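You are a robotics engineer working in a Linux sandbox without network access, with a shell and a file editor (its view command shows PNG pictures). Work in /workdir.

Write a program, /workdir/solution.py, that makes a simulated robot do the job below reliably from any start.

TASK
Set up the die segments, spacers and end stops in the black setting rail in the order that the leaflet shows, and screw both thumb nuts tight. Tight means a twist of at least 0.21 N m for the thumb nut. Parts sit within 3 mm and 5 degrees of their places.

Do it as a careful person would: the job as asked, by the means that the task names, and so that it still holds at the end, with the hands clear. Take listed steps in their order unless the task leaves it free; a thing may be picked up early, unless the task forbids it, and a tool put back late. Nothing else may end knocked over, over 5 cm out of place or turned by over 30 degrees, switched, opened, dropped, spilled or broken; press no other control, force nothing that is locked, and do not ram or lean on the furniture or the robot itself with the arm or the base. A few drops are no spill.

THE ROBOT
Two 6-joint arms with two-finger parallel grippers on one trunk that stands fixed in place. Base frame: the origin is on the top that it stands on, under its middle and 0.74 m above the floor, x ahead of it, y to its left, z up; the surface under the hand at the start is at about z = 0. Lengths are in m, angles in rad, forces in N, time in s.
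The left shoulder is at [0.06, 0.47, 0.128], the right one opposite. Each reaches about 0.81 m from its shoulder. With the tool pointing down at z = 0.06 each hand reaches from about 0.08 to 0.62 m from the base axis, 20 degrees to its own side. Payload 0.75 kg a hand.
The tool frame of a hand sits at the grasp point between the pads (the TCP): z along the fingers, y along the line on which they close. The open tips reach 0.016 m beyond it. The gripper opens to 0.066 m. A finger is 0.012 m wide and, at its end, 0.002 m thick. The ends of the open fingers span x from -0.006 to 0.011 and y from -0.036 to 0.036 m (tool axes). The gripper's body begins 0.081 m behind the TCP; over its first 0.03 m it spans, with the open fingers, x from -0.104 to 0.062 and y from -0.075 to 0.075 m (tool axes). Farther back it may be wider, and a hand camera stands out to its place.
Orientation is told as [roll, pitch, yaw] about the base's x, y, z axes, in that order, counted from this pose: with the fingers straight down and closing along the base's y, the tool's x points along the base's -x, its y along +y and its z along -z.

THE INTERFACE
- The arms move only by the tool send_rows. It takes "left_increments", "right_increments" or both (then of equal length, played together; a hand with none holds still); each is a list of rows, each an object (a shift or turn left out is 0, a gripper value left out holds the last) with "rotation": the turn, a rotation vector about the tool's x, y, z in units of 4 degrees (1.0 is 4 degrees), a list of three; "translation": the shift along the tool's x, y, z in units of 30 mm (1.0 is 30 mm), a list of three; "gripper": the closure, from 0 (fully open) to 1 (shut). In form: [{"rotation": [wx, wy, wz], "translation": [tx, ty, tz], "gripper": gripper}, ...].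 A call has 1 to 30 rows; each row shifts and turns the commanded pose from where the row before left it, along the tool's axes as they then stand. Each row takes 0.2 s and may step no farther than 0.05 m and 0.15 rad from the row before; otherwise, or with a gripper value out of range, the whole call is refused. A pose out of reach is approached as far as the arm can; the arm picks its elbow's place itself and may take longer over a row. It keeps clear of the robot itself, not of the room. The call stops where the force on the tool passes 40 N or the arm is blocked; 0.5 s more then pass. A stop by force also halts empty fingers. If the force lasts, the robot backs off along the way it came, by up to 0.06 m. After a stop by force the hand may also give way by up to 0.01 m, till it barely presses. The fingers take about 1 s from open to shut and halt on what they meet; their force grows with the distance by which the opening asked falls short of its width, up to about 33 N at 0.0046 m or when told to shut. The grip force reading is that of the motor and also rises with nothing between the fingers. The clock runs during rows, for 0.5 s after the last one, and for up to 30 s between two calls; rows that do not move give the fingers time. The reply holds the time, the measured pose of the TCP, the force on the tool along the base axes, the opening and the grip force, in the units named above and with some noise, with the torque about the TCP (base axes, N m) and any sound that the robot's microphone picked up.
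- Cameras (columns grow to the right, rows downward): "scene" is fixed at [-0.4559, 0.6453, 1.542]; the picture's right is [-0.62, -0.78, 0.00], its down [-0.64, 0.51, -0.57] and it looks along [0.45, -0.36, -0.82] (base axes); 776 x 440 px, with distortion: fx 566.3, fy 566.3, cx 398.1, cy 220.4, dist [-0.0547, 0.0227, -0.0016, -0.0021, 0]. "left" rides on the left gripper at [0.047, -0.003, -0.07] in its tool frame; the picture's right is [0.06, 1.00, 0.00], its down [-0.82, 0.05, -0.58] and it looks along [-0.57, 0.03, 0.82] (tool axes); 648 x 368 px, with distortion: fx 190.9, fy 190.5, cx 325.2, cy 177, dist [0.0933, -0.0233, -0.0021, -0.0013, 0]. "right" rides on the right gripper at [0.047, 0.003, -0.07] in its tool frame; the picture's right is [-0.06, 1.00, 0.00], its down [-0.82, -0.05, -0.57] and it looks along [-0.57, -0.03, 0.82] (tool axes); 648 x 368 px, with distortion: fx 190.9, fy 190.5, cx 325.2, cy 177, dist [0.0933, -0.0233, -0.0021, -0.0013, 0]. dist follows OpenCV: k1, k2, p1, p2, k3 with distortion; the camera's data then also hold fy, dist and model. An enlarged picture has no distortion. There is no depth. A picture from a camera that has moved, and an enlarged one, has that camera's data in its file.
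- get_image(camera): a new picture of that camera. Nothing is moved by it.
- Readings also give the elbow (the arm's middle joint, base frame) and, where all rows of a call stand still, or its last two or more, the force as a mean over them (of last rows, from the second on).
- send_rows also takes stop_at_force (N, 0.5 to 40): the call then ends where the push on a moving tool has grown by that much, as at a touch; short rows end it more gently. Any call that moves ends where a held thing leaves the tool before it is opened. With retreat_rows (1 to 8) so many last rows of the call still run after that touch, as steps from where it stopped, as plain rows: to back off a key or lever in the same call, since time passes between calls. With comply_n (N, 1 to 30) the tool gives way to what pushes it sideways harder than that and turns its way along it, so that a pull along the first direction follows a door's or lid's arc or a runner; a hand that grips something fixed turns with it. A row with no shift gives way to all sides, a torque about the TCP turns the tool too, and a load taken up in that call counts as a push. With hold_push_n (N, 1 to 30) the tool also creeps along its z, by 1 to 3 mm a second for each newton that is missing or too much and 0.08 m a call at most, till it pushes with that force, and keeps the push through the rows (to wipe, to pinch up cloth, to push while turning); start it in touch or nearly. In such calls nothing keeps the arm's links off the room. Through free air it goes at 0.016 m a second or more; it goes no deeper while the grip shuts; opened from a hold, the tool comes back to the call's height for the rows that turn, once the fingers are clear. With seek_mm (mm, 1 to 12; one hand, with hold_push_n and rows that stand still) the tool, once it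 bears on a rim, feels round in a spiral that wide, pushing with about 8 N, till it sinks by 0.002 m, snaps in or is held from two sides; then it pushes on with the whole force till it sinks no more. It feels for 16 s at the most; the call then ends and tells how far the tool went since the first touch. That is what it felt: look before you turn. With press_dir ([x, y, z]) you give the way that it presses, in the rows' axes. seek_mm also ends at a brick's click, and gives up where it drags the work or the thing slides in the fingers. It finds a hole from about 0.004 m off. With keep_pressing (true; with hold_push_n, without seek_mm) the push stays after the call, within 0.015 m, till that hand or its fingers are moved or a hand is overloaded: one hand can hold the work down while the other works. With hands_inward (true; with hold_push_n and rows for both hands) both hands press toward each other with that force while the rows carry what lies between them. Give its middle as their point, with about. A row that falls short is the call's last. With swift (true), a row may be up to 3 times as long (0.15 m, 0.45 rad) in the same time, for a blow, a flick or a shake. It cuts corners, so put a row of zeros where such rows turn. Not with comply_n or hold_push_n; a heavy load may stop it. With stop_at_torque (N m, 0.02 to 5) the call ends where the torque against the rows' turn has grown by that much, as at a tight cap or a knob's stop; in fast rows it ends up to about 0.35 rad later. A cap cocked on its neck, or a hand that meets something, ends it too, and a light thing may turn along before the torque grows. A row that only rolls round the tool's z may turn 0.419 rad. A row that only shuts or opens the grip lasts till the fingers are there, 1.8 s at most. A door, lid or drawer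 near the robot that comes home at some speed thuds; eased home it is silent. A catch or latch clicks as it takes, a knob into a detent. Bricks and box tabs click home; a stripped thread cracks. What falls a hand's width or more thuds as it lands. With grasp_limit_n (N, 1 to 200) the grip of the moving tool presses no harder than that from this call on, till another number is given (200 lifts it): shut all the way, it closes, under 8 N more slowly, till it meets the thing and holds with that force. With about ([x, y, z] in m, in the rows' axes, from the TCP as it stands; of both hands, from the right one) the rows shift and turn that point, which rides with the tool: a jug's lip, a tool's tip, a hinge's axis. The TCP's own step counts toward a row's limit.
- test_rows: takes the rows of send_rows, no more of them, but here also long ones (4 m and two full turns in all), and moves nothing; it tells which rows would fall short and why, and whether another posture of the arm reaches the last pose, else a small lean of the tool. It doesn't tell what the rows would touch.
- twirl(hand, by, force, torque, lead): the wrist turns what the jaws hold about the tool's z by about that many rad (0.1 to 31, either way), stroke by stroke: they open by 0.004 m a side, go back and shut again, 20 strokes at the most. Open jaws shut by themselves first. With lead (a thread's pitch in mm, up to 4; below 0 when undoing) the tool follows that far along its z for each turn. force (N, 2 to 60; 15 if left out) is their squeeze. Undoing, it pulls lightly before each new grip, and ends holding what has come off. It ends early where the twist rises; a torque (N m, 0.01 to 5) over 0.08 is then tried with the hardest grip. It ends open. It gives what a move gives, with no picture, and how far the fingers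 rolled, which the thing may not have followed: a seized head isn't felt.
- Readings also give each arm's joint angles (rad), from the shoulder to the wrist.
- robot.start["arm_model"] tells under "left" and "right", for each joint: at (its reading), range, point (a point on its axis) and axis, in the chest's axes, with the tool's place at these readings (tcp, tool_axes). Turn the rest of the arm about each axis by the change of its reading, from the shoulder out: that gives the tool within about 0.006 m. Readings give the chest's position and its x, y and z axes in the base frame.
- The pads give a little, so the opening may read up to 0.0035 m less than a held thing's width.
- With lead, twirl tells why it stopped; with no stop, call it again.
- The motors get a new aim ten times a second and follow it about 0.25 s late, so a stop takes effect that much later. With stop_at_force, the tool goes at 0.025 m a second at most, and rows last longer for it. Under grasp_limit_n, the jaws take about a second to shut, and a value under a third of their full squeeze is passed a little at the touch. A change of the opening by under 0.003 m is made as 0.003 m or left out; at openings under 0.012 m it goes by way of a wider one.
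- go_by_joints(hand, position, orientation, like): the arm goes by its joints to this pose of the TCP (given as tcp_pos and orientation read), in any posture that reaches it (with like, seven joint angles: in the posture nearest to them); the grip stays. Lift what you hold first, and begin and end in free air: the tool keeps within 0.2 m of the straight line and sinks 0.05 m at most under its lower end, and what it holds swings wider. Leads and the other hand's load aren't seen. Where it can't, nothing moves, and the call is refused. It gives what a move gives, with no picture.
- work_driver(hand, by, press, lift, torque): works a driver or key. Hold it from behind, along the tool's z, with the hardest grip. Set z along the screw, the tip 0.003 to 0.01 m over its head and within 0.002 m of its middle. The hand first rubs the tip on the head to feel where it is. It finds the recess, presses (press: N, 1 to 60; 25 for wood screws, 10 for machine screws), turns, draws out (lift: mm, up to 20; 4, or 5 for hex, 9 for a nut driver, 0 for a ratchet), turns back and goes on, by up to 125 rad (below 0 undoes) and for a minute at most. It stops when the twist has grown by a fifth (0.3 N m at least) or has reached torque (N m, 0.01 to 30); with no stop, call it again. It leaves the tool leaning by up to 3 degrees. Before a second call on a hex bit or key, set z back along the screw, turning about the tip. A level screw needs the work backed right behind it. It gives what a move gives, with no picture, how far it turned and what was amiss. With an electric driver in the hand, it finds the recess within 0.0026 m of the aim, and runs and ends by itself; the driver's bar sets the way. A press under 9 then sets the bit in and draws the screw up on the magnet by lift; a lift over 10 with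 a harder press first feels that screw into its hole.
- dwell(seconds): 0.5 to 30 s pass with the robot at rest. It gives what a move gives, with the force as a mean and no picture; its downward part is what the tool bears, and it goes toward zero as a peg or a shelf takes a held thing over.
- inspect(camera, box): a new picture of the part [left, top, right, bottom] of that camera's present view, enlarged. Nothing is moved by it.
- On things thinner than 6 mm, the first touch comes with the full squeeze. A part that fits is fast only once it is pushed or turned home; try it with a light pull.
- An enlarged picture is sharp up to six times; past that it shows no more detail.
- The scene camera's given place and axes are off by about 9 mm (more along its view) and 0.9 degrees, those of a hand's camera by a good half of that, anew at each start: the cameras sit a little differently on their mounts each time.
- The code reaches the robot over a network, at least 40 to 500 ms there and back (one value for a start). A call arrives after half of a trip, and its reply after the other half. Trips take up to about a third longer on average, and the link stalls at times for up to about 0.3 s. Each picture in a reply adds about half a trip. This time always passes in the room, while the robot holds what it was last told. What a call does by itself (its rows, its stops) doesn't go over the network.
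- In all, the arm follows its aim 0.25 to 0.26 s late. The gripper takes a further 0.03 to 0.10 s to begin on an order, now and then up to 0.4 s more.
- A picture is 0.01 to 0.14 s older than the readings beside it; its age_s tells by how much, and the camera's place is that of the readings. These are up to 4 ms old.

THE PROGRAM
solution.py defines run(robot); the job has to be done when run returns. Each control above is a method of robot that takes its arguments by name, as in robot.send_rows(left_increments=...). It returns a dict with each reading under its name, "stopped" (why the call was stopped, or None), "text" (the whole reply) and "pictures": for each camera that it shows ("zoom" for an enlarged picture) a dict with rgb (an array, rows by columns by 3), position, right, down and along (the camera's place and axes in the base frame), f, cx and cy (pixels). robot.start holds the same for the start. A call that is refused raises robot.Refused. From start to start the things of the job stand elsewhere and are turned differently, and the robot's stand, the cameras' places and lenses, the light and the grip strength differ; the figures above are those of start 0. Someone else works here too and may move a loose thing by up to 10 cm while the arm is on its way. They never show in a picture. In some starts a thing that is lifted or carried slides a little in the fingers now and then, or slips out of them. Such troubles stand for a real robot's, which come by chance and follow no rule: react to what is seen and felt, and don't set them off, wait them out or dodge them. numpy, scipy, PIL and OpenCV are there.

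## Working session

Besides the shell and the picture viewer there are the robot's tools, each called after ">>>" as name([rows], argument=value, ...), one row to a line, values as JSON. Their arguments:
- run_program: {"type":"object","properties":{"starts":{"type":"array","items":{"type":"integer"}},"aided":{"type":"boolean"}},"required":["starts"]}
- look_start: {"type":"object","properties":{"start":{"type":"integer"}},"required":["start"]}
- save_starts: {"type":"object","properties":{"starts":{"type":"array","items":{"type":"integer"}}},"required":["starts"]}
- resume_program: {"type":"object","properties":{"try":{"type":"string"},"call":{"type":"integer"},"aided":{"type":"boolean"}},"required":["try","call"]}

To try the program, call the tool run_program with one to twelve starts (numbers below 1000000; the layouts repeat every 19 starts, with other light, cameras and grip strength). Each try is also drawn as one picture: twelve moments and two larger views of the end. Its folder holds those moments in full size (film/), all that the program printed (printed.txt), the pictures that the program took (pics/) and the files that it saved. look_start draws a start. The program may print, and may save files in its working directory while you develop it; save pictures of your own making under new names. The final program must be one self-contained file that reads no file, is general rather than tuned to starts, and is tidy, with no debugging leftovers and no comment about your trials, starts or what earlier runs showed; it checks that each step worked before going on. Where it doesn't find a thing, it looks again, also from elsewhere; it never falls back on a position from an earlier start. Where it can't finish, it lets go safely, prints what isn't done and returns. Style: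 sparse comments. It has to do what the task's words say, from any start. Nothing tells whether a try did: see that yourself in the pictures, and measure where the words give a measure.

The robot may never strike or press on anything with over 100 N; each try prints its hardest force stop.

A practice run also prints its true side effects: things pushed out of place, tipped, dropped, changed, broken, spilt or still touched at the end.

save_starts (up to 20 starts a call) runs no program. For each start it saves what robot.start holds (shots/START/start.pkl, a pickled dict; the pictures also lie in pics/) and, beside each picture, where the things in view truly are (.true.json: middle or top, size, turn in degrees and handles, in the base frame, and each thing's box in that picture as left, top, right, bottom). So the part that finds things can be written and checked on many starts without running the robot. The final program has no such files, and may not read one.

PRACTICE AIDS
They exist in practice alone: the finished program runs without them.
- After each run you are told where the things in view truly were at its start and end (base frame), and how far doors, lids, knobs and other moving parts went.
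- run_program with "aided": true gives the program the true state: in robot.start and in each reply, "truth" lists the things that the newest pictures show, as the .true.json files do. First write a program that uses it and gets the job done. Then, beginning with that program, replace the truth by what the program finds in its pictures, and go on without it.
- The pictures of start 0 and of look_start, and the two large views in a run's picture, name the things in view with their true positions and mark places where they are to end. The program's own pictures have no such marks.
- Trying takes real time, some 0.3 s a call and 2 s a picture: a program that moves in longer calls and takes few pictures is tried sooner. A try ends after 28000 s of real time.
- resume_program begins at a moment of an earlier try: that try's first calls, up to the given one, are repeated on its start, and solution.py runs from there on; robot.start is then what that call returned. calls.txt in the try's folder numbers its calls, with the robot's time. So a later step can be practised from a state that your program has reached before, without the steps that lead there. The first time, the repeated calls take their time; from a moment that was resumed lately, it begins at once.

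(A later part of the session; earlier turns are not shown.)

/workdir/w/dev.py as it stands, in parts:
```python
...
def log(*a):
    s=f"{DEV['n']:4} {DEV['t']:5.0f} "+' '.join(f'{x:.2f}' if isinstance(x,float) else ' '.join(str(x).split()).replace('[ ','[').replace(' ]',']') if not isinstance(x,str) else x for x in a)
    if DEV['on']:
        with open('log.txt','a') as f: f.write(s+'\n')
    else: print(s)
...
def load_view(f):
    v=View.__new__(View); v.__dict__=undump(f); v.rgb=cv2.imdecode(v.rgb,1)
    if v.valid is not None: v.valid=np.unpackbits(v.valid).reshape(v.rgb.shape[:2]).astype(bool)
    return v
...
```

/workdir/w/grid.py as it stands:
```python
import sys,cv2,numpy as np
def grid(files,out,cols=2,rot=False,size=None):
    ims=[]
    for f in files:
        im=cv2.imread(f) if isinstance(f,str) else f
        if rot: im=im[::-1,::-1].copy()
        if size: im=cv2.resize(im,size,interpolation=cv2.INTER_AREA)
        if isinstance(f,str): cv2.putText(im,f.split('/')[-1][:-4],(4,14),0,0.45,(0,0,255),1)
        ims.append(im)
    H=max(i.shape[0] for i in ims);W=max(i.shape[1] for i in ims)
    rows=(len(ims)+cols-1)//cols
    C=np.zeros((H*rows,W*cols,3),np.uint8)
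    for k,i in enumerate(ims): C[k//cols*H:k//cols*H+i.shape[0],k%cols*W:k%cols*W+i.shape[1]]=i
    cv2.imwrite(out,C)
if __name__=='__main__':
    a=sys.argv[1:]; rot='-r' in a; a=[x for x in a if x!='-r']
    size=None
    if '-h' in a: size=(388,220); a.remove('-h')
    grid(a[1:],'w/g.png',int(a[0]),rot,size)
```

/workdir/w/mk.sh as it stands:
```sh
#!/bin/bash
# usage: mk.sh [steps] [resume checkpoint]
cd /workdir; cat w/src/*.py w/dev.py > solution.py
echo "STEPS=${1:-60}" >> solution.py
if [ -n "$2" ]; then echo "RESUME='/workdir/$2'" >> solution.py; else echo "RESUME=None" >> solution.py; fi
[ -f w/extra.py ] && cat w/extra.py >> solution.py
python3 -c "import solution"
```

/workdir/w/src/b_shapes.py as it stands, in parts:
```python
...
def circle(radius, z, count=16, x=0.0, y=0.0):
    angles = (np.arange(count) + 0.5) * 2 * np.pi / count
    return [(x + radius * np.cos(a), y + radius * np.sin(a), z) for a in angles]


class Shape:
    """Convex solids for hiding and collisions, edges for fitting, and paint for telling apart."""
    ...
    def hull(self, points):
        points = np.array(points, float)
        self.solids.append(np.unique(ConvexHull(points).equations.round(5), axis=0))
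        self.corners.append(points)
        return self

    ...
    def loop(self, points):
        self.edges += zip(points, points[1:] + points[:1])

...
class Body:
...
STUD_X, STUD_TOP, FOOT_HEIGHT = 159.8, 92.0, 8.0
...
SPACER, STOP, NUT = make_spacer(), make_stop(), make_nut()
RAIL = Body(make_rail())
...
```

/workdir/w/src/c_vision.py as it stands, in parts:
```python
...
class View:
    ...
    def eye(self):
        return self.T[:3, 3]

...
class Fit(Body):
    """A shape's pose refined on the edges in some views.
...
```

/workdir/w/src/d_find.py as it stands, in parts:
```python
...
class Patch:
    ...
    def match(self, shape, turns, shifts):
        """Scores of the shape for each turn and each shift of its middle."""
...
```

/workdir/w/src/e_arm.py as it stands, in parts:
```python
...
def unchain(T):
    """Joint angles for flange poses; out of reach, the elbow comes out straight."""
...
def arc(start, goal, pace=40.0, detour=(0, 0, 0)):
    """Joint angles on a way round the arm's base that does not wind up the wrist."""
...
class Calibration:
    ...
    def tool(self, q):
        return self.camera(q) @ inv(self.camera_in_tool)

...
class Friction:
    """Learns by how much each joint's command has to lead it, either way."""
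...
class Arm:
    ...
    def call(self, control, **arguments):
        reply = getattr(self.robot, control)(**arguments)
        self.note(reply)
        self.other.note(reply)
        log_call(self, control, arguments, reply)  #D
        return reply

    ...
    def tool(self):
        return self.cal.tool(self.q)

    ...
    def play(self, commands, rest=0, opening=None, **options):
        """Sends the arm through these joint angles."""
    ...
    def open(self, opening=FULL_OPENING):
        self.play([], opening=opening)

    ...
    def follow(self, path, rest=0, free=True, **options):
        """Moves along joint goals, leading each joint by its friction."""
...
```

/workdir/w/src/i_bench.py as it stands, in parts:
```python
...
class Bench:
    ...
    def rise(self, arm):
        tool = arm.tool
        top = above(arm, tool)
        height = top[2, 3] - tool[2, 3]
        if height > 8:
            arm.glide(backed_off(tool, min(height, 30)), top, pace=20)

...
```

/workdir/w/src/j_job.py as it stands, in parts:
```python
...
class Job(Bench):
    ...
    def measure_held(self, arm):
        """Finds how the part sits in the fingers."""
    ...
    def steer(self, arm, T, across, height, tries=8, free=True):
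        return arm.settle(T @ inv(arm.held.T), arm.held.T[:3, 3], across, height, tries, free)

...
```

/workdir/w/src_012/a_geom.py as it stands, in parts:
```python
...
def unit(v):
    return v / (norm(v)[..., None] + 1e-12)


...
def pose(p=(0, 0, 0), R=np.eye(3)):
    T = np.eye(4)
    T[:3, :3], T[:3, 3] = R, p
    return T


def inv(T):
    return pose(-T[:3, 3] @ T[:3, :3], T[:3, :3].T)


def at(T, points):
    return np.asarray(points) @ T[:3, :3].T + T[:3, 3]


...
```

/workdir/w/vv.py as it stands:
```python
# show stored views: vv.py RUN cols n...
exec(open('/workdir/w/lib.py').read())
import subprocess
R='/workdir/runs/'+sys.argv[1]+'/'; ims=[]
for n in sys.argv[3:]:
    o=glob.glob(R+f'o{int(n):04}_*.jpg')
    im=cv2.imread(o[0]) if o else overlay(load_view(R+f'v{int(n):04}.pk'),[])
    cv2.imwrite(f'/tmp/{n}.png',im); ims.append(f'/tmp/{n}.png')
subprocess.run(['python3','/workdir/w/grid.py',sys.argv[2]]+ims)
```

```bash
cd /workdir && export OMP_NUM_THREADS=1 OPENBLAS_NUM_THREADS=1; awk '$1>=516 && $1<=527' runs/015_start13/log.txt | grep settle | cut -c1-130;  awk '$1>=516 && $1<=520' runs/015_start13/calls.log | cut -c1-200; awk '$1>=116 && $1<=134' runs/015_start5/log.txt | grep -E "settle|wigg" | cut -c1-130; python3 w/vv.py 015_start5 3 113 116 136
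```

```text
 517   686     settle [2.3 0.7 -2.1] [0.4 0.1 0.4] [-1.7 -13.6 32.6 -5.1 -25.2 -8.2] [3.2 2.7 3.6]
 518   687     settle [-1.5 2. 6.4] [0.5 0.8 -0.1] [-1.6 -9.7 -3.5 1.7 -3. -0.1] [11.6 14. -0.4]
 519   688     settle [5.2 -2.2 -5.2] [-0.5 -1. -0.1] [-1. -3.8 25. -5.1 -1.7 1.6] [-1.5 -1.4 -5.]
 520   688     settle [1.5 -0.3 -2.1] [-0.2 -0.3 -0.1] [-1.3 1.8 3.9 -0.2 1.2 0.6] [9. 10.8 -0.6]
 521   690     settle [-2.1 2.5 2.9] [0.3 0.2 -0.1] [-0.4 7.9 -25.1 -1.6 11.8 1.2] [0.5 1.3 2.9]
 522   691     settle [-3.1 3.4 3.] [0.4 0.5 -0.1] [-1.1 8. -26. 0.4 6.5 0.2] [-9.9 -12.7 -0.7]
 523   692     settle [-1.4 1.8 0.3] [0.4 0.5 -0.1] [-1. -0.9 0.3 0.4 -10.8 0.5] [-12. -12.4 0.]
 524   692     settle [0.1 0.2 1.6] [0. 0. -0.1] [-0.5 -2.2 -1.4 0.2 2.9 1.] [10.2 12.6 -1.6]
 525   693     settle [0.3 0.2 -4.9] [-0.2 -0.2 -0.1] [-1.1 8.5 0.4 1. -4.6 0.3] [1.1 -0.1 -5.5]
 526   694     settle [0.9 -0.4 2.6] [-0.2 -0.2 -0.1] [-0.8 -2.7 -3.6 1. 10.7 0.4] [2.9 3.9 3.2]
 527   695     settle [1.5 -0.7 -4.4] [-0. -0.2 -0.1] [-0.3 -0.6 16.1 -1.6 -12.3 1.7] [-2.8 -4.5 -4.3]
516 685.9 right send_rows [115.05, 69.96, 52.76] q [0.8682, 0.873, 0.7804, -0.007, 1.4759, 0.3719] c [0.8675, 0.8715, 0.8171, -0.0116, 1.4598, 0.3679] w 53.8 0.0 F [3.2, 2.7, 3.6]
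517 685.9 right inspect [115.05, 69.96, 52.76] q [0.8682, 0.873, 0.7804, -0.007, 1.4759, 0.3719] c [0.8675, 0.8715, 0.8171, -0.0116, 1.4598, 0.3679] w 53.8 None F [3.2, 2.7, 3.6]
518 686.8 right send_rows [118.69, 68.71, 44.24] q [0.8681, 0.8691, 0.8165, -0.0138, 1.4537, 0.3638] c [0.8679, 0.8258, 0.8469, -0.0191, 1.4361, 0.3607] w 53.8 0.0 F [11.6, 14.0, -0.4]
519 687.6 right send_rows [112.53, 72.67, 55.88] q [0.8676, 0.8632, 0.788, -0.0069, 1.4524, 0.3621] c [0.8664, 0.818, 0.8112, -0.0091, 1.4346, 0.3632] w 53.8 0.1 F [-1.5, -1.4, -5.0]
520 688.3 right send_rows [115.93, 70.84, 52.79] q [0.8678, 0.8576, 0.8091, -0.0119, 1.4494, 0.3631] c [0.8667, 0.8162, 0.8463, -0.018, 1.4339, 0.3659] w 53.8 0.0 F [9.0, 10.8, -0.6]
 116   216     settle [-2.2 0.1 0.8] [0.2 0.3 0.2] [-0.2 -4.9 4.9 7.1 1.5 -4.4] [0.2 -1.6 2.2]
 117   217     settle [0.3 -0.2 1.3] [0.3 -0.2 -0.2] [-1.5 -4.9 3. 1.4 -3.8 1.5] [5.6 -5.9 -2.]
 118   218     settle [0.2 -0.2 -4.9] [0.1 0.1 -0.1] [-1.7 4.3 10.3 2.6 -14.4 -0.1] [1.8 -2.2 2.2]
 119   219     settle [0.1 0.1 -1.3] [-0. 0.1 -0.1] [-0.3 2.7 0.4 0.6 -1.5 1.] [1.1 -1.1 3.5]
 120   220     settle [0.4 0.3 1.7] [0.3 -0.3 -0.1] [-0.2 -4.5 1. 0.2 -3.1 1.1] [-3.6 4. -0.1]
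 121   221     settle [-0.4 0.2 0.1] [0.1 0.1 -0.1] [-0.4 -0.6 0.7 2.5 0.1 0.4] [4.7 -6.7 -1.3]
 121   221     settle [-0.4 0.2 -8.4] [0.1 0.1 -0.1] [-0.3 6.8 18.5 2.6 -25.1 0.2] [4.7 -6.7 -1.3]
 122   222     settle [-2. -2. -5.3] [-0.3 0.7 -0.1] [-2.4 5.2 10.3 4. -2.3 -2.] [0.7 -1.4 10.]
 123   223     settle [-2.3 -2.3 -5.1] [-0.4 0.8 -0.1] [-2.5 4.2 11. 4.2 -1.1 -2.2] [3.1 -2.8 10.6]
 124   226   wiggled 1.00 [1. -0.2 -1.]
 124   226     settle [-1. 0.2 -5.] [0. 0.2 -0.1] [0.6 3.9 11.2 2.9 -13. 1.1] [-8. 8.1 -2.3]
 125   226     settle [-1.8 -0.2 -4.5] [-0.3 0.7 -0.1] [0.4 8.8 1.9 3.9 2.4 0.8] [3.3 -5.8 15.3]
 126   227     settle [-2.2 -0.4 -4.2] [-0.4 0.8 0.] [0.5 7.8 2.4 4.2 3.9 -1.1] [2.5 -3.6 11.5]
 127   230   wiggled 1.80 [1.7 -1. -1.6]
 127   230     settle [-1.7 1. -4.4] [-0.1 0.1 -0.3] [4.3 3.7 9.5 -0.6 -10.6 9.9] [-6.7 7.2 -2.1]
 128   231     settle [-2.9 0.4 -3.6] [-0.3 0.5 0.3] [4.3 3.7 6.5 1.2 -0.6 -1.5] [3.2 -5.1 15.5]
 129   232     settle [-3.1 0.2 -3.4] [-0.4 0.6 0.1] [3.9 4.8 4.3 1.6 3.4 1.1] [4. -6.2 15.2]
 129   232     settle [-3.1 0.2 -8.4] [-0.4 0.6 0.1] [4. 9.5 14.3 1.7 -11.3 0.9] [4. -6.2 15.2]
 130   233     settle [-3.7 -0.7 -7.4] [-0.7 0.9 0.1] [3.8 10.6 8.9 0.9 0.2 1.2] [2.1 -4.4 16.2]
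 131   234     settle [-3.7 -0.7 -7.3] [-0.7 0.9 0.1] [3.8 10.5 8.7 0.9 0.5 1.2] [4.1 -5.8 17.2]
 132   235     settle [-3.5 -0.7 -7.1] [-0.8 0.9 0.1] [3.9 11.5 6.3 -0. 3. 2.6] [3.1 -4.9 14.9]
 133   236     settle [-3.3 -0.6 -7.] [-0.7 0.9 0.1] [3.3 12.1 5.2 1.1 3.5 0.7] [-0.6 -0.5 11.2]
```

View /workdir/w/g.png

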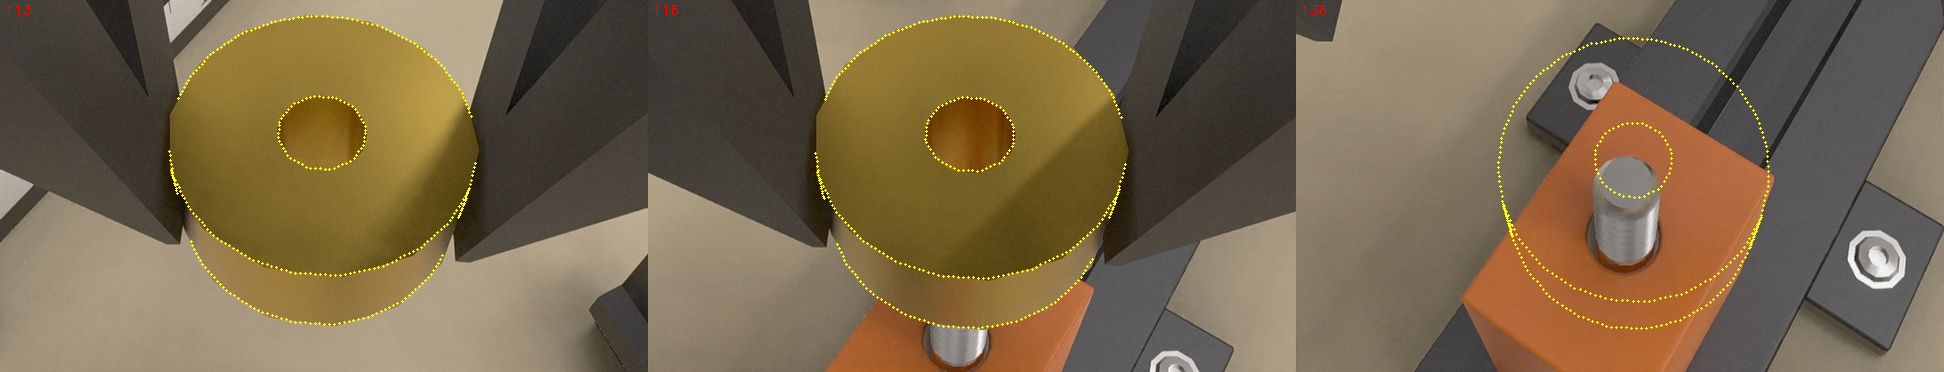

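```bash
cd /workdir && export OMP_NUM_THREADS=1 OPENBLAS_NUM_THREADS=1; cat > /tmp/t.py <<'EOF'
exec(open('/workdir/w/lib.py').read())
np.set_printoptions(precision=2)
R='/workdir/runs/015_start5/'
for n in (116,136):
    v=load_view(R+f'v{n:04}.pk')
    S=Shape('stud'); x=-STUD_X
    S.cylinders.append((x,0,72,STUD_TOP-2,3.95)); S.hull(circle(3.9,0,8,x)+circle(3.9,STUD_TOP-1,8,x)); S.loop(circle(3.15,STUD_TOP,12,x))
    o=[Body(NUT,v.tool@v.held.T,1)] if v.held else []
    p=np.array([x,0,92.])
    f=Fit(S,np.eye(4),[v],o,[2,2,.3,.002,.002,.002],(3,1.5,.8,.4),p); print(n,'stud',f.count,f.support,at(f.T,p)-p, 'view dir',unit(p-v.eye))
    f=Fit(STOP,pose((x,0,20)),[v],o,[2,2,.3,.01,.01,.03],(3,1.5,.8,.4)); print(n,'stop',f.count,f.support,f.T[:3,3]-(x,0,20))
    f=Fit(RAIL.shape,np.eye(4),[v],o+[f],[2,2,.3,.002,.002,.002],(3,1.5,.8,.4),p); print(n,'rail',f.count,f.support,at(f.T,p)-p)
EOF
python3 /tmp/t.py
cat > w/extra.py <<'EOF'
def _enter(self, arm, mouth):
    for off in ((0,0),(2,0),(-1.5,2),(0,-2.5)):
        self.steer(arm, pose((*off,2)) @ mouth, 0.6, 1.2)
        r=arm.call("send_rows", **{arm.side+"_increments":[{"translation":[0,0,0]}]*3}, hold_push_n=8, seek_mm=4)
        log('SEEK',off,r['stopped'],[l for l in r['text'].split('\n') if not l.startswith(('left_','right_','chest'))],(arm.tool@arm.held.T-mouth)[:3,3], arm.force)
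        before=arm.tool
        r=arm.call("send_rows", **{arm.side+"_increments":[{"translation":[0,0,-.2]}]*4+[{"translation":[0,0,0]}]})
        log('UP 24',(arm.tool@arm.held.T-mouth)[:3,3])
        r=arm.call("send_rows", **{arm.side+"_increments":[{"translation":[0.1,0,0]},{"translation":[-0.1,0,0]},{"translation":[0,0.1,0]},{"translation":[0,-.1,0]}]}, stop_at_force=0.5)
        log('SYNC',r['stopped'],(arm.tool@arm.held.T-mouth)[:3,3])
        arm.command=arm.read; arm.friction=Friction()
        self.measure_held(arm)
    raise ValueError
Job.enter=_enter
EOF
w/mk.sh 120 runs/015_start5/c0099.pk
```

```text
116 stud 0 0.0 [0. 0. 0.] view dir [ 0.34  0.19 -0.92]
116 stop 63 0.8721434 [-0.2  -0.35  0.01]
116 rail 41 0.9756098 [ 0.02 -0.19 -0.05]
136 stud 58 0.9450348 [-0.08 -0.23  0.05] view dir [ 0.28  0.18 -0.94]
136 stop 210 0.94691455 [-0.68 -0.4  -0.25]
136 rail 305 0.9529277 [-0.04 -0.12 -0.13]
```

>>> resume_program(try="015_start5", call=99, aided=true)

```text
start 5: the program ran to its end; ended at 399 s after 107 calls; force stops 0; side effects: ds nut0 is still touched; picture: runs/016_start5/film.png
truly, at the start (base frame, m): end stop middle [0.318, 0.412, 0.047], turned -90.0 degrees; long yellow die segment middle [0.177, -0.002, 0.031], turned 145.0 degrees; short yellow die segment middle [0.317, 0.349, 0.044], turned -90.0 degrees; middle yellow die segment middle [0.228, 0.348, 0.031], turned 12.0 degrees; spacer block middle [0.27, 0.315, 0.022], turned 167.0 degrees; middle blue die segment middle [0.438, -0.062, 0.031], turned -95.0 degrees; long blue die segment middle [0.176, 0.113, 0.031], turned -133.0 degrees; short blue die segment middle [0.402, 0.371, 0.044], turned -90.0 degrees; spacer block middle [0.245, -0.372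, 0.022], turned -30.0 degrees; short green die segment middle [0.317, -0.408, 0.044], turned -90.0 degrees; middle green die segment middle [0.266, -0.277, 0.031], turned 130.0 degrees; long green die segment middle [0.453, 0.009, 0.031], turned 29.0 degrees; end stop middle [0.318, -0.472, 0.047], turned -90.0 degrees; thumb nut middle [0.299, -0.08, 0.009], turned 75.0 degrees; thumb nut middle [0.276, -0.15, 0.009], turned 146.0 degrees; longest yellow die segment middle [0.402, 0.302, 0.044], turned -90.0 degrees
truly, at the end (base frame, m): end stop middle [0.36, 0.129, 0.047], turned -90.0 degrees; long yellow die segment middle [0.177, -0.002, 0.031], turned 145.0 degrees; short yellow die segment middle [0.317, 0.349, 0.044], turned -90.0 degrees; middle yellow die segment middle [0.228, 0.348, 0.031], turned 12.0 degrees; spacer block middle [0.27, 0.315, 0.022], turned 167.0 degrees; middle blue die segment middle [0.438, -0.062, 0.031], turned -95.0 degrees; long blue die segment middle [0.176, 0.113, 0.031], turned -133.0 degrees; short blue die segment middle [0.402, 0.371, 0.044], turned -90.0 degrees; spacer block middle [0.245, -0.372, 0.022], turned -30.0 degrees; short green die segment middle [0.317, -0.408, 0.044], turned -90.0 degrees; middle green die segment middle [0.266, -0.277, 0.031], turned 130.0 degrees; long green die segment middle [0.453, 0.009, 0.031], turned 29.0 degrees; end stop middle [0.318, -0.472, 0.047], turned -90.0 degrees; thumb nut middle [0.36, 0.121, 0.121], turned 21.0 degrees; thumb nut middle [0.276, -0.15, 0.009], turned 146.0 degrees; longest yellow die segment middle [0.402, 0.302, 0.044], turned -90.0 degrees
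```

```bash
cd /workdir && awk '$1>=116' runs/016_start5/log.txt | grep -v "^ *File\|^    " | cut -c1-520 | head -60
```

```text
 116   215     held thumb nut n 211 sup 0.91 moved [0. -0. -0.] [0.1 0. 0.1] at [-158. -0.1 113.4]
 116   215     settle [-1.9 0.5 1.3] [0.5 0.4 -0.4] [-1.9 -4.4 2.5 11.5 2.4 2.4] [1. -0.5 3.5]
 117   217     settle [-0.4 0.5 1.3] [0.2 0.1 0.] [-0.5 -1.7 -1.6 4.1 2.1 -1.5] [7. -9.2 0.5]
 118   218     settle [-0.9 -0.6 -6.6] [0.1 0.1 -0.5] [-0.6 1.8 20. 2. -21.7 7.7] [-0.1 -0.3 2.3]
 119   219     settle [-0.2 0.5 -1.5] [0. -0.1 -0.3] [1.3 0.6 4.4 -0.4 -6.6 6.4] [1.1 -1.2 2.1]
 120   220     settle [0.1 0.5 -0.3] [0.1 -0.1 0.2] [0.8 0.4 0.6 -0.1 -2.4 -2.2] [-0.2 -0.6 0.1]
 121   226   STOP send_rows stopped in row 3 (left hand): it sank and bears again, or is held from two sides; the commanded pose is now the measured one time: 226.1 | left_tcp_pos: [0.3589, 0.1242, 0.1016] | left_orientation: [0.007, -0.04, -1.051] | left_wrist_force: [-1.9, 2.1, 0.0] | left_mean force: [0.26, -2.79, 8.92] | left_moment: [-0.15, -0.21, -0.02] | l
 121   226 SEEK (0, 0) stopped in row 3 (left hand): it sank and bears again, or is held from two sides; the commanded pose is now the measured one ['time: 226.1', "left joints allow a turn about the tool's z of: [2.793, -3.142]", 'the left tool went since the first touch: [-0.0021, 0.0022, -0.0106]', 'stopped in row 3 (left hand): it sank and bears again, or is held from two sides; the commanded pose is now the measured one'] [0.1 -1.2 -12.] [-1.9 2.1 0.]
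 122   228 UP 24 [-0.3 -2.1 -1.8]
 123   229   STOP send_rows stopped in row 2 (left hand): the force on the tool changed by as much as was asked; the commanded pose now lies on the row's line, as far along as the tool got time: 228.9 | left_tcp_pos: [0.3588, 0.1254, 0.1124] | left_orientation: [0.003, -0.023, -1.049] | left_wrist_force: [2.9, -3.3, 2.0] | left_moment: [0.14, 0.18, -0.03] | left_gripper_width: 0.0272 | left_gripper
 123   229 SYNC stopped in row 2 (left hand): the force on the tool changed by as much as was asked; the commanded pose now lies on the row's line, as far along as the tool got [-1.3 -1.6 -1.1]
 124   229     held thumb nut n 174 sup 0.95 moved [-0.4 -0. -0.9] [-0.1 0. 0.] at [-161. -0.6 101.2]
 124   229     settle [3. 1.4 2.2] [0.8 -0.2 0.5] [-6.5 -0.4 -7. 9.4 -4.7 -16.9] [2.9 -3.3 2.]
 125   230     settle [1. 0.5 1.7] [0.2 -0.1 0.] [-1.2 -0.6 -4.8 1.2 1.8 -2.2] [-0.3 0.3 -3.]
 126   231     settle [-1.4 0.3 -0.3] [-0.2 0.1 0.1] [3.3 0.3 0.5 -1.7 3.2 1.1] [-1.6 1.8 -4.9]
 127   232     settle [0.1 2.6 2.] [0.2 -0.2 0.2] [3.8 0. -7.1 0.8 1.5 0.8] [3.7 -5.8 0.3]
 128   233     settle [1.5 0.6 0.2] [0.2 -0.1 0.] [-1.8 2.2 -3.9 1.2 -1.8 -2.8] [-1.2 0.2 -2.8]
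 129   234     settle [0.2 0.3 -0.2] [-0.1 -0.2 -0.1] [2. 0.9 -0.6 -3.7 -1. 4.3] [-2.9 5. -1.6]
 130   249   STOP send_rows stopped in row 3 (left hand): it sank and bears again, or is held from two sides; the commanded pose is now the measured one time: 249.2 | left_tcp_pos: [0.3748, 0.1154, 0.092] | left_orientation: [0.026, -0.073, -1.038] | left_wrist_force: [-1.7, 2.0, 0.9] | left_mean force: [0.36, -0.97, 9.46] | left_moment: [-0.19, -0.16, 0.01] | le
 130   249 SEEK (2, 0) stopped in row 3 (left hand): it sank and bears again, or is held from two sides; the commanded pose is now the measured one ['time: 249.2', "left joints allow a turn about the tool's z of: [2.793, -3.142]", 'the left tool went since the first touch: [0.0125, -0.0028, -0.0208]', 'stopped in row 3 (left hand): it sank and bears again, or is held from two sides; the commanded pose is now the measured one'] [9.8 15.5 -21.] [-1.7 2. 0.9]
 131   251 UP 24 [6.4 13. -11.2]
 132   252   STOP send_rows stopped in row 2 (left hand): the force on the tool changed by as much as was asked; the commanded pose now lies on the row's line, as far along as the tool got time: 251.9 | left_tcp_pos: [0.3726, 0.1184, 0.1019] | left_orientation: [0.019, -0.042, -1.039] | left_wrist_force: [-2.6, 2.7, -2.4] | left_moment: [-0.12, -0.18, -0.01] | left_gripper_width: 0.0272 | left_grip
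 132   252 SYNC stopped in row 2 (left hand): the force on the tool changed by as much as was asked; the commanded pose now lies on the row's line, as far along as the tool got [6.3 12.9 -10.9]
 133   252     held thumb nut n 162 sup 0.52 moved [-4.6 0.1 0.5] [-0. -22.8 -0.] at [-150.1 16. 90.]
 133   252     settle [-14.7 -15. 12.6] [-12. 19.9 -0.] [-32.8 247.9 -413.4 60.5 567.2 -21.8] [-2.6 2.7 -2.4]
 134   255     settle [-2. -1.9 -3.1] [-0.6 0.3 0.1] [1.8 0.3 12.6 -4.5 -1.4 0.9] [-6.5 10. -3.6]
 135   256     settle [-0.3 0.4 -0.4] [-0.1 -0.1 0.] [1.8 -0.9 2.6 -1.5 -2.9 1.4] [4. -6.1 2.2]
 136   258   STOP send_rows stopped in row 3 (left hand): it sank and bears again, or is held from two sides; the commanded pose is now the measured one time: 258.3 | left_tcp_pos: [0.3577, 0.1315, 0.1007] | left_orientation: [0.011, 0.365, -1.038] | left_wrist_force: [-6.4, 7.8, -2.4] | left_mean force: [6.33, -8.25, 7.15] | left_moment: [-0.14, -0.2, -0.02] | l
 136   258 SEEK (-1.5, 2) stopped in row 3 (left hand): it sank and bears again, or is held from two sides; the commanded pose is now the measured one ['time: 258.3', "left joints allow a turn about the tool's z of: [2.793, -3.142]", 'the left tool went since the first touch: [-0.0024, 0.0044, -0.0068]', 'stopped in row 3 (left hand): it sank and bears again, or is held from two sides; the commanded pose is now the measured one'] [-7.3 -2.2 -10.8] [-6.4 7.8 -2.4]
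 137   260 UP 24 [0. 2.7 14.1]
 138   261   STOP send_rows stopped in row 3 (left hand): the force on the tool changed by as much as was asked; the commanded pose now lies on the row's line, as far along as the tool got time: 261.2 | left_tcp_pos: [0.3626, 0.1239, 0.1252] | left_orientation: [0.012, 0.356, -1.035] | left_wrist_force: [4.9, -5.6, 2.5] | left_moment: [0.16, 0.22, 0.01] | left_gripper_width: 0.0262 | left_gripper_f
 138   261 SYNC stopped in row 3 (left hand): the force on the tool changed by as much as was asked; the commanded pose now lies on the row's line, as far along as the tool got [0.4 2.9 13.6]
 139   261     held thumb nut n 175 sup 0.43 moved [-3.1 0.2 0.4] [-0.2 -2.1 -0.1] at [-157.3 5.2 113.7]
 139   261     settle [-2.9 -7.1 -10.1] [-1.4 2.1 -0.2] [-9.3 14.9 18.9 2.8 9.9 -5.1] [4.9 -5.6 2.5]
 140   263     settle [1. 0.7 -1.5] [0. -0.2 -0.2] [-0.2 2.7 -0.6 0.1 -5.7 4.2] [-2.9 3.3 -0.2]
 141   264     settle [-0.6 -0.6 -0.4] [0.1 0. 0.1] [-0.2 -4. 8.4 -0.2 -4.9 -2.5] [-3.9 4.3 -0.4]
 142   265     settle [-1.1 -0.9 -0.4] [-0.1 0.2 0.1] [-0.3 -2.8 7.4 0.4 -1. -2.4] [8. -8.7 -1.5]
 143   266     settle [-0.8 -0.7 -0.4] [0. 0.1 0.1] [-0.2 -3.3 7.6 0.2 -2.8 -2.4] [10.2 -11.8 0.5]
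 144   267     settle [0.7 0.7 -0.2] [0.1 -0. 0.1] [0.3 3.3 -5.5 -0. 0.7 -1.6] [10.4 -12.7 0.3]
 145   268     settle [-1.3 -1. -2.8] [-0.4 0.5 -0.1] [-0.4 3.8 5.4 1. 1.3 1.1] [-9.4 11. -2.9]
 146   269     settle [0.1 -0.4 -0.4] [-0.1 -0.1 -0.] [-0. -0.7 2.6 -1.9 -2.1 0.1] [0. -0.7 1.7]
 147   286 SEEK (0, -2.5) None ['time: 286.5', "left joints allow a turn about the tool's z of: [2.793, -3.142]", 'the left tool went since the first touch: [-0.01, 0.0225, -0.0361]'] [-36.3 -19.4 -70.] [-4.6 6.9 2.9]
 148   288 UP 24 [-28. -16. -51.6]
 149   289   STOP send_rows stopped in row 2 (left hand): the force on the tool changed by as much as was asked; the commanded pose now lies on the row's line, as far along as the tool got time: 289.4 | left_tcp_pos: [0.3431, 0.1526, 0.061] | left_orientation: [0.024, 0.462, -1.026] | left_wrist_force: [0.0, 0.1, -0.3] | left_moment: [0.01, 0.03, 0.01] | left_gripper_width: 0.0246 | left_gripper_fo
 149   289 SYNC stopped in row 2 (left hand): the force on the tool changed by as much as was asked; the commanded pose now lies on the row's line, as far along as the tool got [-27.9 -16. -51.6]
 149   289 TROUBLE the thumb nut is not properly in the fingers
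 149   289 CHECKPOINT real 160 cpu 2
 164   319     identify thumb nut [-222. -141.6 9.1] up [-0. 0. 1.] sup 0.85 paint 1.43 merit 12849 rival 0.00 upright
 164   319   stock 18 missing [] strangers [(array([-67.5, 115.3, 51.8]), 30.420388265923926)]
 164   319 CHECKPOINT real 185 cpu 6
 164   319 FILL thumb nut [-159.8 0. 74.] from [-222. -141.6 9.1] up [-0. 0. 1.]
 164   319   picking left cost 0.67 1.33 grip z [0. 0. -1.] y [-0.5 0.9 0.]
 169   332     refit thumb nut n 217 sup 0.93 moved [0.1 -0.5 0.2] [0. -0. 0.5] at [-221.9 -142.2 9.3]
 169   332     settle [-0.6 -1.3 -6.4] [0. 0.1 0.6] [-3. 10.2 12.9 1.1 -22. -13.4] [0.3 0. 3.1]
 170   334     settle [0.9 -0. -0.1] [0. 0. 0.3] [-1.9 2.4 -2.6 0.9 0.3 -7.2] [1.3 -1. 4.2]
 171   335     settle [-0. -0.2 0.5] [0.1 -0.1 0.] [-0.8 -2.5 1.3 0.7 -0.7 -2.] [1.9 -0.6 4.2]
 172   337   gripped 27.20 29.50
 174   339     held thumb nut n 174 sup 0.99 moved [-0.2 0. -1.8] [-0.2 -0. 0.] at [-224.5 -141.7 120.2]
 174   339   to [-159.8 0. 74.] [0. 0. 1.] True
 177   343     held thumb nut n 174 sup 0.96 moved [0.1 -0. -0.2] [-0. 0.1 0.1] at [-158.4 1.7 113.7]
```

```bash
cd /workdir && rm w/extra.py; export OMP_NUM_THREADS=1 OPENBLAS_NUM_THREADS=1; cat > w/fr.py <<'EOF'
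exec(open('/workdir/w/lib.py').read())
import re,json
def calls(run):
    o=[]
    for l in open(f'/workdir/runs/{run}/calls.log'):
        m=re.match(r'(\d+) (\S+) (\w+) (\w+) (\[.*?\]) q (\[.*?\]) c (\[.*?\]) w (\S+) (\S+) F (\[.*?\])',l)
        if m[4]=='send_rows': o.append((int(m[1]),float(m[2]),m[3],*[np.array(json.loads(m[i])) for i in (5,6,7,10)],float(m[8])))
    return o
if __name__=='__main__':
    C=[c for c in calls(sys.argv[1]) if int(sys.argv[2])<=c[0]<=int(sys.argv[3])]
    np.set_printoptions(formatter={'float':lambda x:f'{x:6.1f}'})
    for a,b in zip(C,C[1:]):
        print(b[0],f'{b[1]-a[1]:.1f}','dq',1000*(b[4]-a[4])[[0,1,2,4]],'c-q',1000*(b[5]-b[4])[[0,1,2,4]],'c-q0',1000*(b[5]-a[4])[[0,1,2,4]],b[3])
EOF
python3 w/fr.py 015_start13 512 527; echo; python3 w/fr.py 015_start5 113 123; cat w/plot.py | head -30
```

```text
513 3.1 dq [ -56.8  362.2 -633.2  271.6] c-q [  -1.4    8.0   -1.2    4.2] c-q0 [ -58.2  370.2 -634.4  275.8] [ 116.8   69.0  125.2]
515 1.1 dq [  -0.1    9.3  -18.9   16.0] c-q [  -1.3   -1.3   17.7  -11.8] c-q0 [  -1.4    8.0   -1.2    4.2] [ 116.9   69.0  125.7]
516 1.6 dq [  -1.2   52.6  145.1 -163.7] c-q [  -0.7   -1.5   36.7  -16.1] c-q0 [  -1.9   51.1  181.8 -179.8] [ 115.0   70.0   52.8]
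518 0.9 dq [  -0.1   -3.9   36.1  -22.2] c-q [  -0.2  -43.3   30.4  -17.6] c-q0 [  -0.3  -47.2   66.5  -39.8] [ 118.7   68.7   44.2]
519 0.8 dq [  -0.5   -5.9  -28.5   -1.3] c-q [  -1.2  -45.2   23.2  -17.8] c-q0 [  -1.7  -51.1   -5.3  -19.1] [ 112.5   72.7   55.9]
520 0.7 dq [   0.2   -5.6   21.1   -3.0] c-q [  -1.1  -41.4   37.2  -15.5] c-q0 [  -0.9  -47.0   58.3  -18.5] [ 115.9   70.8   52.8]
521 1.6 dq [  -1.2   15.5   82.2  -85.4] c-q [   0.8   10.9    9.9   -4.5] c-q0 [  -0.4   26.4   92.1  -89.9] [ 119.5   68.1   19.7]
522 0.8 dq [   0.6   -0.1    0.9    5.3] c-q [   0.2   15.3  -14.9   10.9] c-q0 [   0.8   15.2  -14.0   16.2] [ 120.5   67.3   19.6]
523 0.8 dq [  -0.1    8.9  -26.3   17.3] c-q [  -0.8    9.6   -1.9   -2.1] c-q0 [  -0.9   18.5  -28.2   15.2] [ 118.8   68.9   22.3]
524 0.7 dq [  -0.5    1.3    1.7  -13.7] c-q [  -0.2  -33.8   12.1   -9.5] c-q0 [  -0.7  -32.5   13.8  -23.2] [ 117.3   70.5   21.0]
525 0.8 dq [   0.7  -10.7   -1.7    7.4] c-q [   0.0  -33.2   -0.6   -0.5] c-q0 [   0.7  -43.9   -2.3    6.9] [ 117.1   70.4   27.5]
526 1.0 dq [  -0.4   11.2    4.0  -15.2] c-q [  -0.7    8.1   10.6   -0.7] c-q0 [  -1.1   19.3   14.6  -15.9] [ 116.6   71.0   20.1]
527 0.8 dq [  -0.5   -2.1  -19.8   23.0] c-q [   0.4  -38.0   14.2   -9.5] c-q0 [  -0.1  -40.1   -5.6   13.5] [ 116.0   71.3   27.1]

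115 1.0 dq [   1.2   16.4   17.8  -26.9] c-q [   3.8   10.8    1.9    1.3] c-q0 [   5.0   27.2   19.7  -25.6] [-159.8   -1.3  127.5]
117 1.3 dq [   1.3    0.0    1.9    5.3] c-q [   0.8  -32.7    4.3    4.0] c-q0 [   2.1  -32.7    6.2    9.3] [-162.1   -1.0  127.0]
118 0.9 dq [   0.4   -0.2   18.2  -24.0] c-q [  -0.4    8.2    5.4   -4.1] c-q0 [   0.0    8.0   23.6  -28.1] [-162.1   -1.1  121.7]
119 0.9 dq [  -1.5    1.6   10.0  -12.8] c-q [   0.1   13.8    4.0   -3.7] c-q0 [  -1.4   15.4   14.0  -16.5] [-162.0   -1.4  118.1]
120 1.0 dq [   0.0    7.1   -0.7    1.5] c-q [   1.0    8.1   -0.8   -5.8] c-q0 [   1.0   15.2   -1.5   -4.3] [-162.2   -1.5  115.1]
121 1.0 dq [   0.1   -3.8    0.3   -3.1] c-q [   0.9  -31.7    2.1   -3.7] c-q0 [   1.0  -35.5    2.4   -6.8] [-161.5   -1.4  116.7]
122 0.9 dq [   2.1    1.6    8.2  -22.8] c-q [  -1.1   16.0   14.1   -6.1] c-q0 [   1.0   17.6   22.3  -28.9] [-160.2    0.6  113.6]
123 0.9 dq [   0.1    1.0   -0.8   -1.2] c-q [  -2.2   15.0   14.9   -4.9] c-q0 [  -2.1   16.0   14.1   -6.1] [-159.9    0.9  113.4]
import numpy as np,cv2
def plot(series,W=620,H=300,title=''):
    im=np.full((H,W,3),255,np.uint8); X=np.concatenate([s[0] for s in series]); Y=np.concatenate([s[1] for s in series])
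    f=lambda x,y:np.c_[40+(W-50)*(np.array(x)-X.min())/(np.ptp(X)+1e-9),H-15-(H-30)*(np.array(y)-Y.min())/(np.ptp(Y)+1e-9)].astype(np.int32)
    for y in np.linspace(Y.min(),Y.max(),5):
        p=f([X.min()],[y])[0]; cv2.line(im,(40,p[1]),(W,p[1]),(220,)*3); cv2.putText(im,f'{y:.3g}',(0,p[1]),0,.35,(0,0,0))
    for (x,y),c in zip(series,[(255,0,0),(0,0,255),(0,150,0),(0,0,0),(200,0,200),(0,180,180)]):
        P=f(x,y)
        for p in P: cv2.circle(im,tuple(p),2,c,-1)
    cv2.putText(im,title+f' x {X.min():.3g}..{X.max():.3g}',(60,12),0,.4,(0,0,0)); return im
```

```bash
cd /workdir && export OMP_NUM_THREADS=1 OPENBLAS_NUM_THREADS=1; cat > /tmp/t.py <<'EOF'
__name__='x'
exec(open('/workdir/w/fr.py').read())
o=[];p=[]
for d in glob.glob('/workdir/runs/015_*'):
    C=calls(d.split('/')[-1])
    for z,a,b in zip(C,C[1:],C[2:]):
        if z[2]==a[2]==b[2] and np.abs(a[5]-b[5]).max()<1e-4 and b[3][2]>110 and a[7]>60:
            o.append((a[4][2],*(1000*(b[4]-a[4])[[1,2,4]]),(a[4]-z[4])[2]))
o=np.array(sorted(o))
for lo,hi in ((0,.7),(.7,.85),(.85,1),(1,1.2),(1.2,1.5),(1.5,3)):
    m=(o[:,0]>=lo)&(o[:,0]<hi); print(lo,hi,m.sum(),np.abs(o[m,1:4]).mean(0))
np.set_printoptions(precision=2); print(o[:14])
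EOF
python3 /tmp/t.py; grep -n "^51[0-9]\|^52[0-7]" runs/015_start13/calls.txt | head -5 | cut -c1-300
```

```text
0 0.7 6 [4.3 8.5 5.9]
0.7 0.85 6 [ 9.6 17.5  9.6]
0.85 1 4 [0.8 2.9 2.9]
1 1.2 2 [ 87.3 152.5  50. ]
1.2 1.5 12 [2.  3.1 3.7]
1.5 3 95 [10.1  6.   4.2]
[[  0.62   2.2   -3.4    2.1   -0.83]
 [  0.65   9.3  -18.9   16.    -0.63]
 [  0.66   6.3  -13.9    7.3   -0.71]
 [  0.67   5.5   -9.7    6.2   -0.8 ]
 [  0.69   1.    -2.9    2.9   -0.08]
 [  0.7    1.3   -2.4    1.1   -0.46]
 [  0.78  44.7  -83.1   41.5   -0.19]
 [  0.79  -1.8    4.1   -3.5   -0.17]
 [  0.82   2.8   -4.8    2.8   -0.27]
 [  0.83   0.4   -0.8   -0.3   -0.73]
 [  0.84   7.4  -11.4    8.5   -0.83]
 [  0.85  -0.7    1.    -1.3   -0.6 ]
 [  0.85   0.3   -0.8   -0.3    0.  ]
 [  0.85   2.3   -4.7    5.2   -0.44]]
510:510 678.3 s send_rows
511:511 678.4 s inspect
512:512 680.1 s send_rows
513:513 683.2 s send_rows
514:514 683.3 s get_image
```

```bash
cd /workdir && cat > w/extra.py <<'EOF'
def _work(self):
    arm=self.arms[1]; self.rise(arm)
    for e in (0.65,0.8,1.0,1.3):
        def Q(e):
            s=0.5-(e-0.65)*.45
            return np.array([0.3,s,e,0,np.pi-s-e-.15,0])
        arm.follow(arc(arm.q,Q(e+.5)),1,free=False); arm.follow(arc(arm.q,Q(e)),1,free=False)
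        for goal in (None,e+.04,e,e+.04):
            if goal: arm.follow([Q(goal)],0,free=False)
            c=unchain(inv(arm.shoulder)@arm.command); o=[]
            for k in range(5):
                o.append((1000*(c-arm.q)[[1,2,4]]).round())
                arm.play([],1)
            log('E',e,goal,*o)
Job.work=_work
EOF
w/mk.sh 120 runs/015_start5/c0099.pk
```

```text
(no output)
```

>>> resume_program(try="015_start5", call=99, aided=true)

```text
start 5: the program ran to its end; ended at 291 s after 101 calls; force stops 0; side effects: none; picture: runs/017_start5/film.png
truly, at the start (base frame, m): end stop middle [0.318, 0.412, 0.047], turned -90.0 degrees; long yellow die segment middle [0.177, -0.002, 0.031], turned 145.0 degrees; short yellow die segment middle [0.317, 0.349, 0.044], turned -90.0 degrees; middle yellow die segment middle [0.228, 0.348, 0.031], turned 12.0 degrees; spacer block middle [0.27, 0.315, 0.022], turned 167.0 degrees; middle blue die segment middle [0.438, -0.062, 0.031], turned -95.0 degrees; long blue die segment middle [0.176, 0.113, 0.031], turned -133.0 degrees; short blue die segment middle [0.402, 0.371, 0.044], turned -90.0 degrees; spacer block middle [0.245, -0.372, 0.022], turned -30.0 degrees; short green die segment middle [0.317, -0.408, 0.044], turned -90.0 degrees; middle green die segment middle [0.266, -0.277, 0.031], turned 130.0 degrees; long green die segment middle [0.453, 0.009, 0.031], turned 29.0 degrees; end stop middle [0.318, -0.472, 0.047], turned -90.0 degrees; thumb nut middle [0.299, -0.08, 0.009], turned 75.0 degrees; thumb nut middle [0.276, -0.15, 0.009], turned 146.0 degrees; longest yellow die segment middle [0.402, 0.302, 0.044], turned -90.0 degrees
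truly, at the end (base frame, m): end stop middle [0.36, 0.13, 0.047], turned -90.0 degrees; long yellow die segment middle [0.177, -0.002, 0.031], turned 145.0 degrees; short yellow die segment middle [0.317, 0.349, 0.044], turned -90.0 degrees; middle yellow die segment middle [0.228, 0.348, 0.031], turned 12.0 degrees; spacer block middle [0.27, 0.315, 0.022], turned 167.0 degrees; middle blue die segment middle [0.438, -0.062, 0.031], turned -95.0 degrees; long blue die segment middle [0.176, 0.113, 0.031], turned -133.0 degrees; short blue die segment middle [0.402, 0.371, 0.044], turned -90.0 degrees; spacer block middle [0.245, -0.372, 0.022], turned -30.0 degrees; short green die segment middle [0.317, -0.408, 0.044], turned -90.0 degrees; long green die segment middle [0.453, 0.009, 0.031], turned 29.0 degrees; end stop middle [0.318, -0.472, 0.047], turned -90.0 degrees; thumb nut middle [0.242, 0.055, 0.009], turned 66.0 degrees; thumb nut middle [0.276, -0.15, 0.009], turned 146.0 degrees; longest blue die segment middle [0.403, -0.337, 0.044], turned -90.0 degrees; longest green die segment middle [0.403, -0.46, 0.044], turned -90.0 degrees
```

```bash
cd /workdir && cut -c1-200 runs/017_start5/log.txt
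```

```text
 107   200 E 0.65 None [24. -32. 13.] [23. -30. 12.] [22. -28. 11.] [21. -27. 11.] [21. -26. 10.]
 113   205 E 0.65 0.69 [3. 2. -6.] [3. 0. -4.] [3. -1. -3.] [4. -2. -2.] [4. -3. -2.]
 119   211 E 0.65 0.65 [16. -17. 3.] [10. -7. -3.] [11. -8. -1.] [8. -4. -3.] [8. -4. -3.]
 125   216 E 0.65 0.69 [-20. -9. -1.] [-20. -9. -3.] [-18. -11. -2.] [-18. -12. -2.] [-15. -16. 2.]
 132   224 E 0.80 None [11. -10. 4.] [10. -7. 3.] [10. -7. 3.] [9. -6. 2.] [9. -5. 2.]
 138   230 E 0.80 0.84 [-32. 12. -12.] [-29. 8. -9.] [-29. 7. -9.] [-28. 7. -10.] [-28. 7. -10.]
 144   235 E 0.80 0.80 [12. -14. 9.] [7. -5. 1.] [6. -4. 1.] [6. -3. 0.] [6. -2. 0.]
 150   241 E 0.80 0.84 [-29. 2. -2.] [-28. 3. -3.] [-29. 5. -4.] [-26. 1. -1.] [-26. 1. -1.]
 157   249 E 1.00 None [12. -17. 7.] [11. -16. 6.] [11. -15. 6.] [10. -15. 6.] [10. -14. 5.]
 163   255 E 1.00 1.04 [-21. -10. 6.] [-20. -12. 7.] [-19. -13. 7.] [-20. -12. 7.] [-19. -13. 6.]
 169   260 E 1.00 1.00 [18. -27. 14.] [16. -25. 14.] [14. -21. 12.] [15. -23. 15.] [15. -22. 15.]
 175   266 E 1.00 1.04 [-23. -3. -1.] [-21. -6. 2.] [-21. -6. 2.] [-20. -7. 3.] [-20. -7. 2.]
 182   274 E 1.30 None [9. -8. 2.] [9. -6. 1.] [8. -6. 1.] [8. -5. 0.] [7. -4. -0.]
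 188   280 E 1.30 1.34 [-22. 3. -6.] [-21. 1. -5.] [-20. 1. -6.] [-20. -1. -5.] [-18. -3. -2.]
 194   285 E 1.30 1.30 [19. -24. 11.] [17. -22. 10.] [17. -21. 9.] [17. -20. 9.] [16. -18. 8.]
 200   291 E 1.30 1.34 [-24. 2. -6.] [-18. -5. 2.] [-18. -5. 2.] [-17. -5. -0.] [-17. -4. -0.]
```

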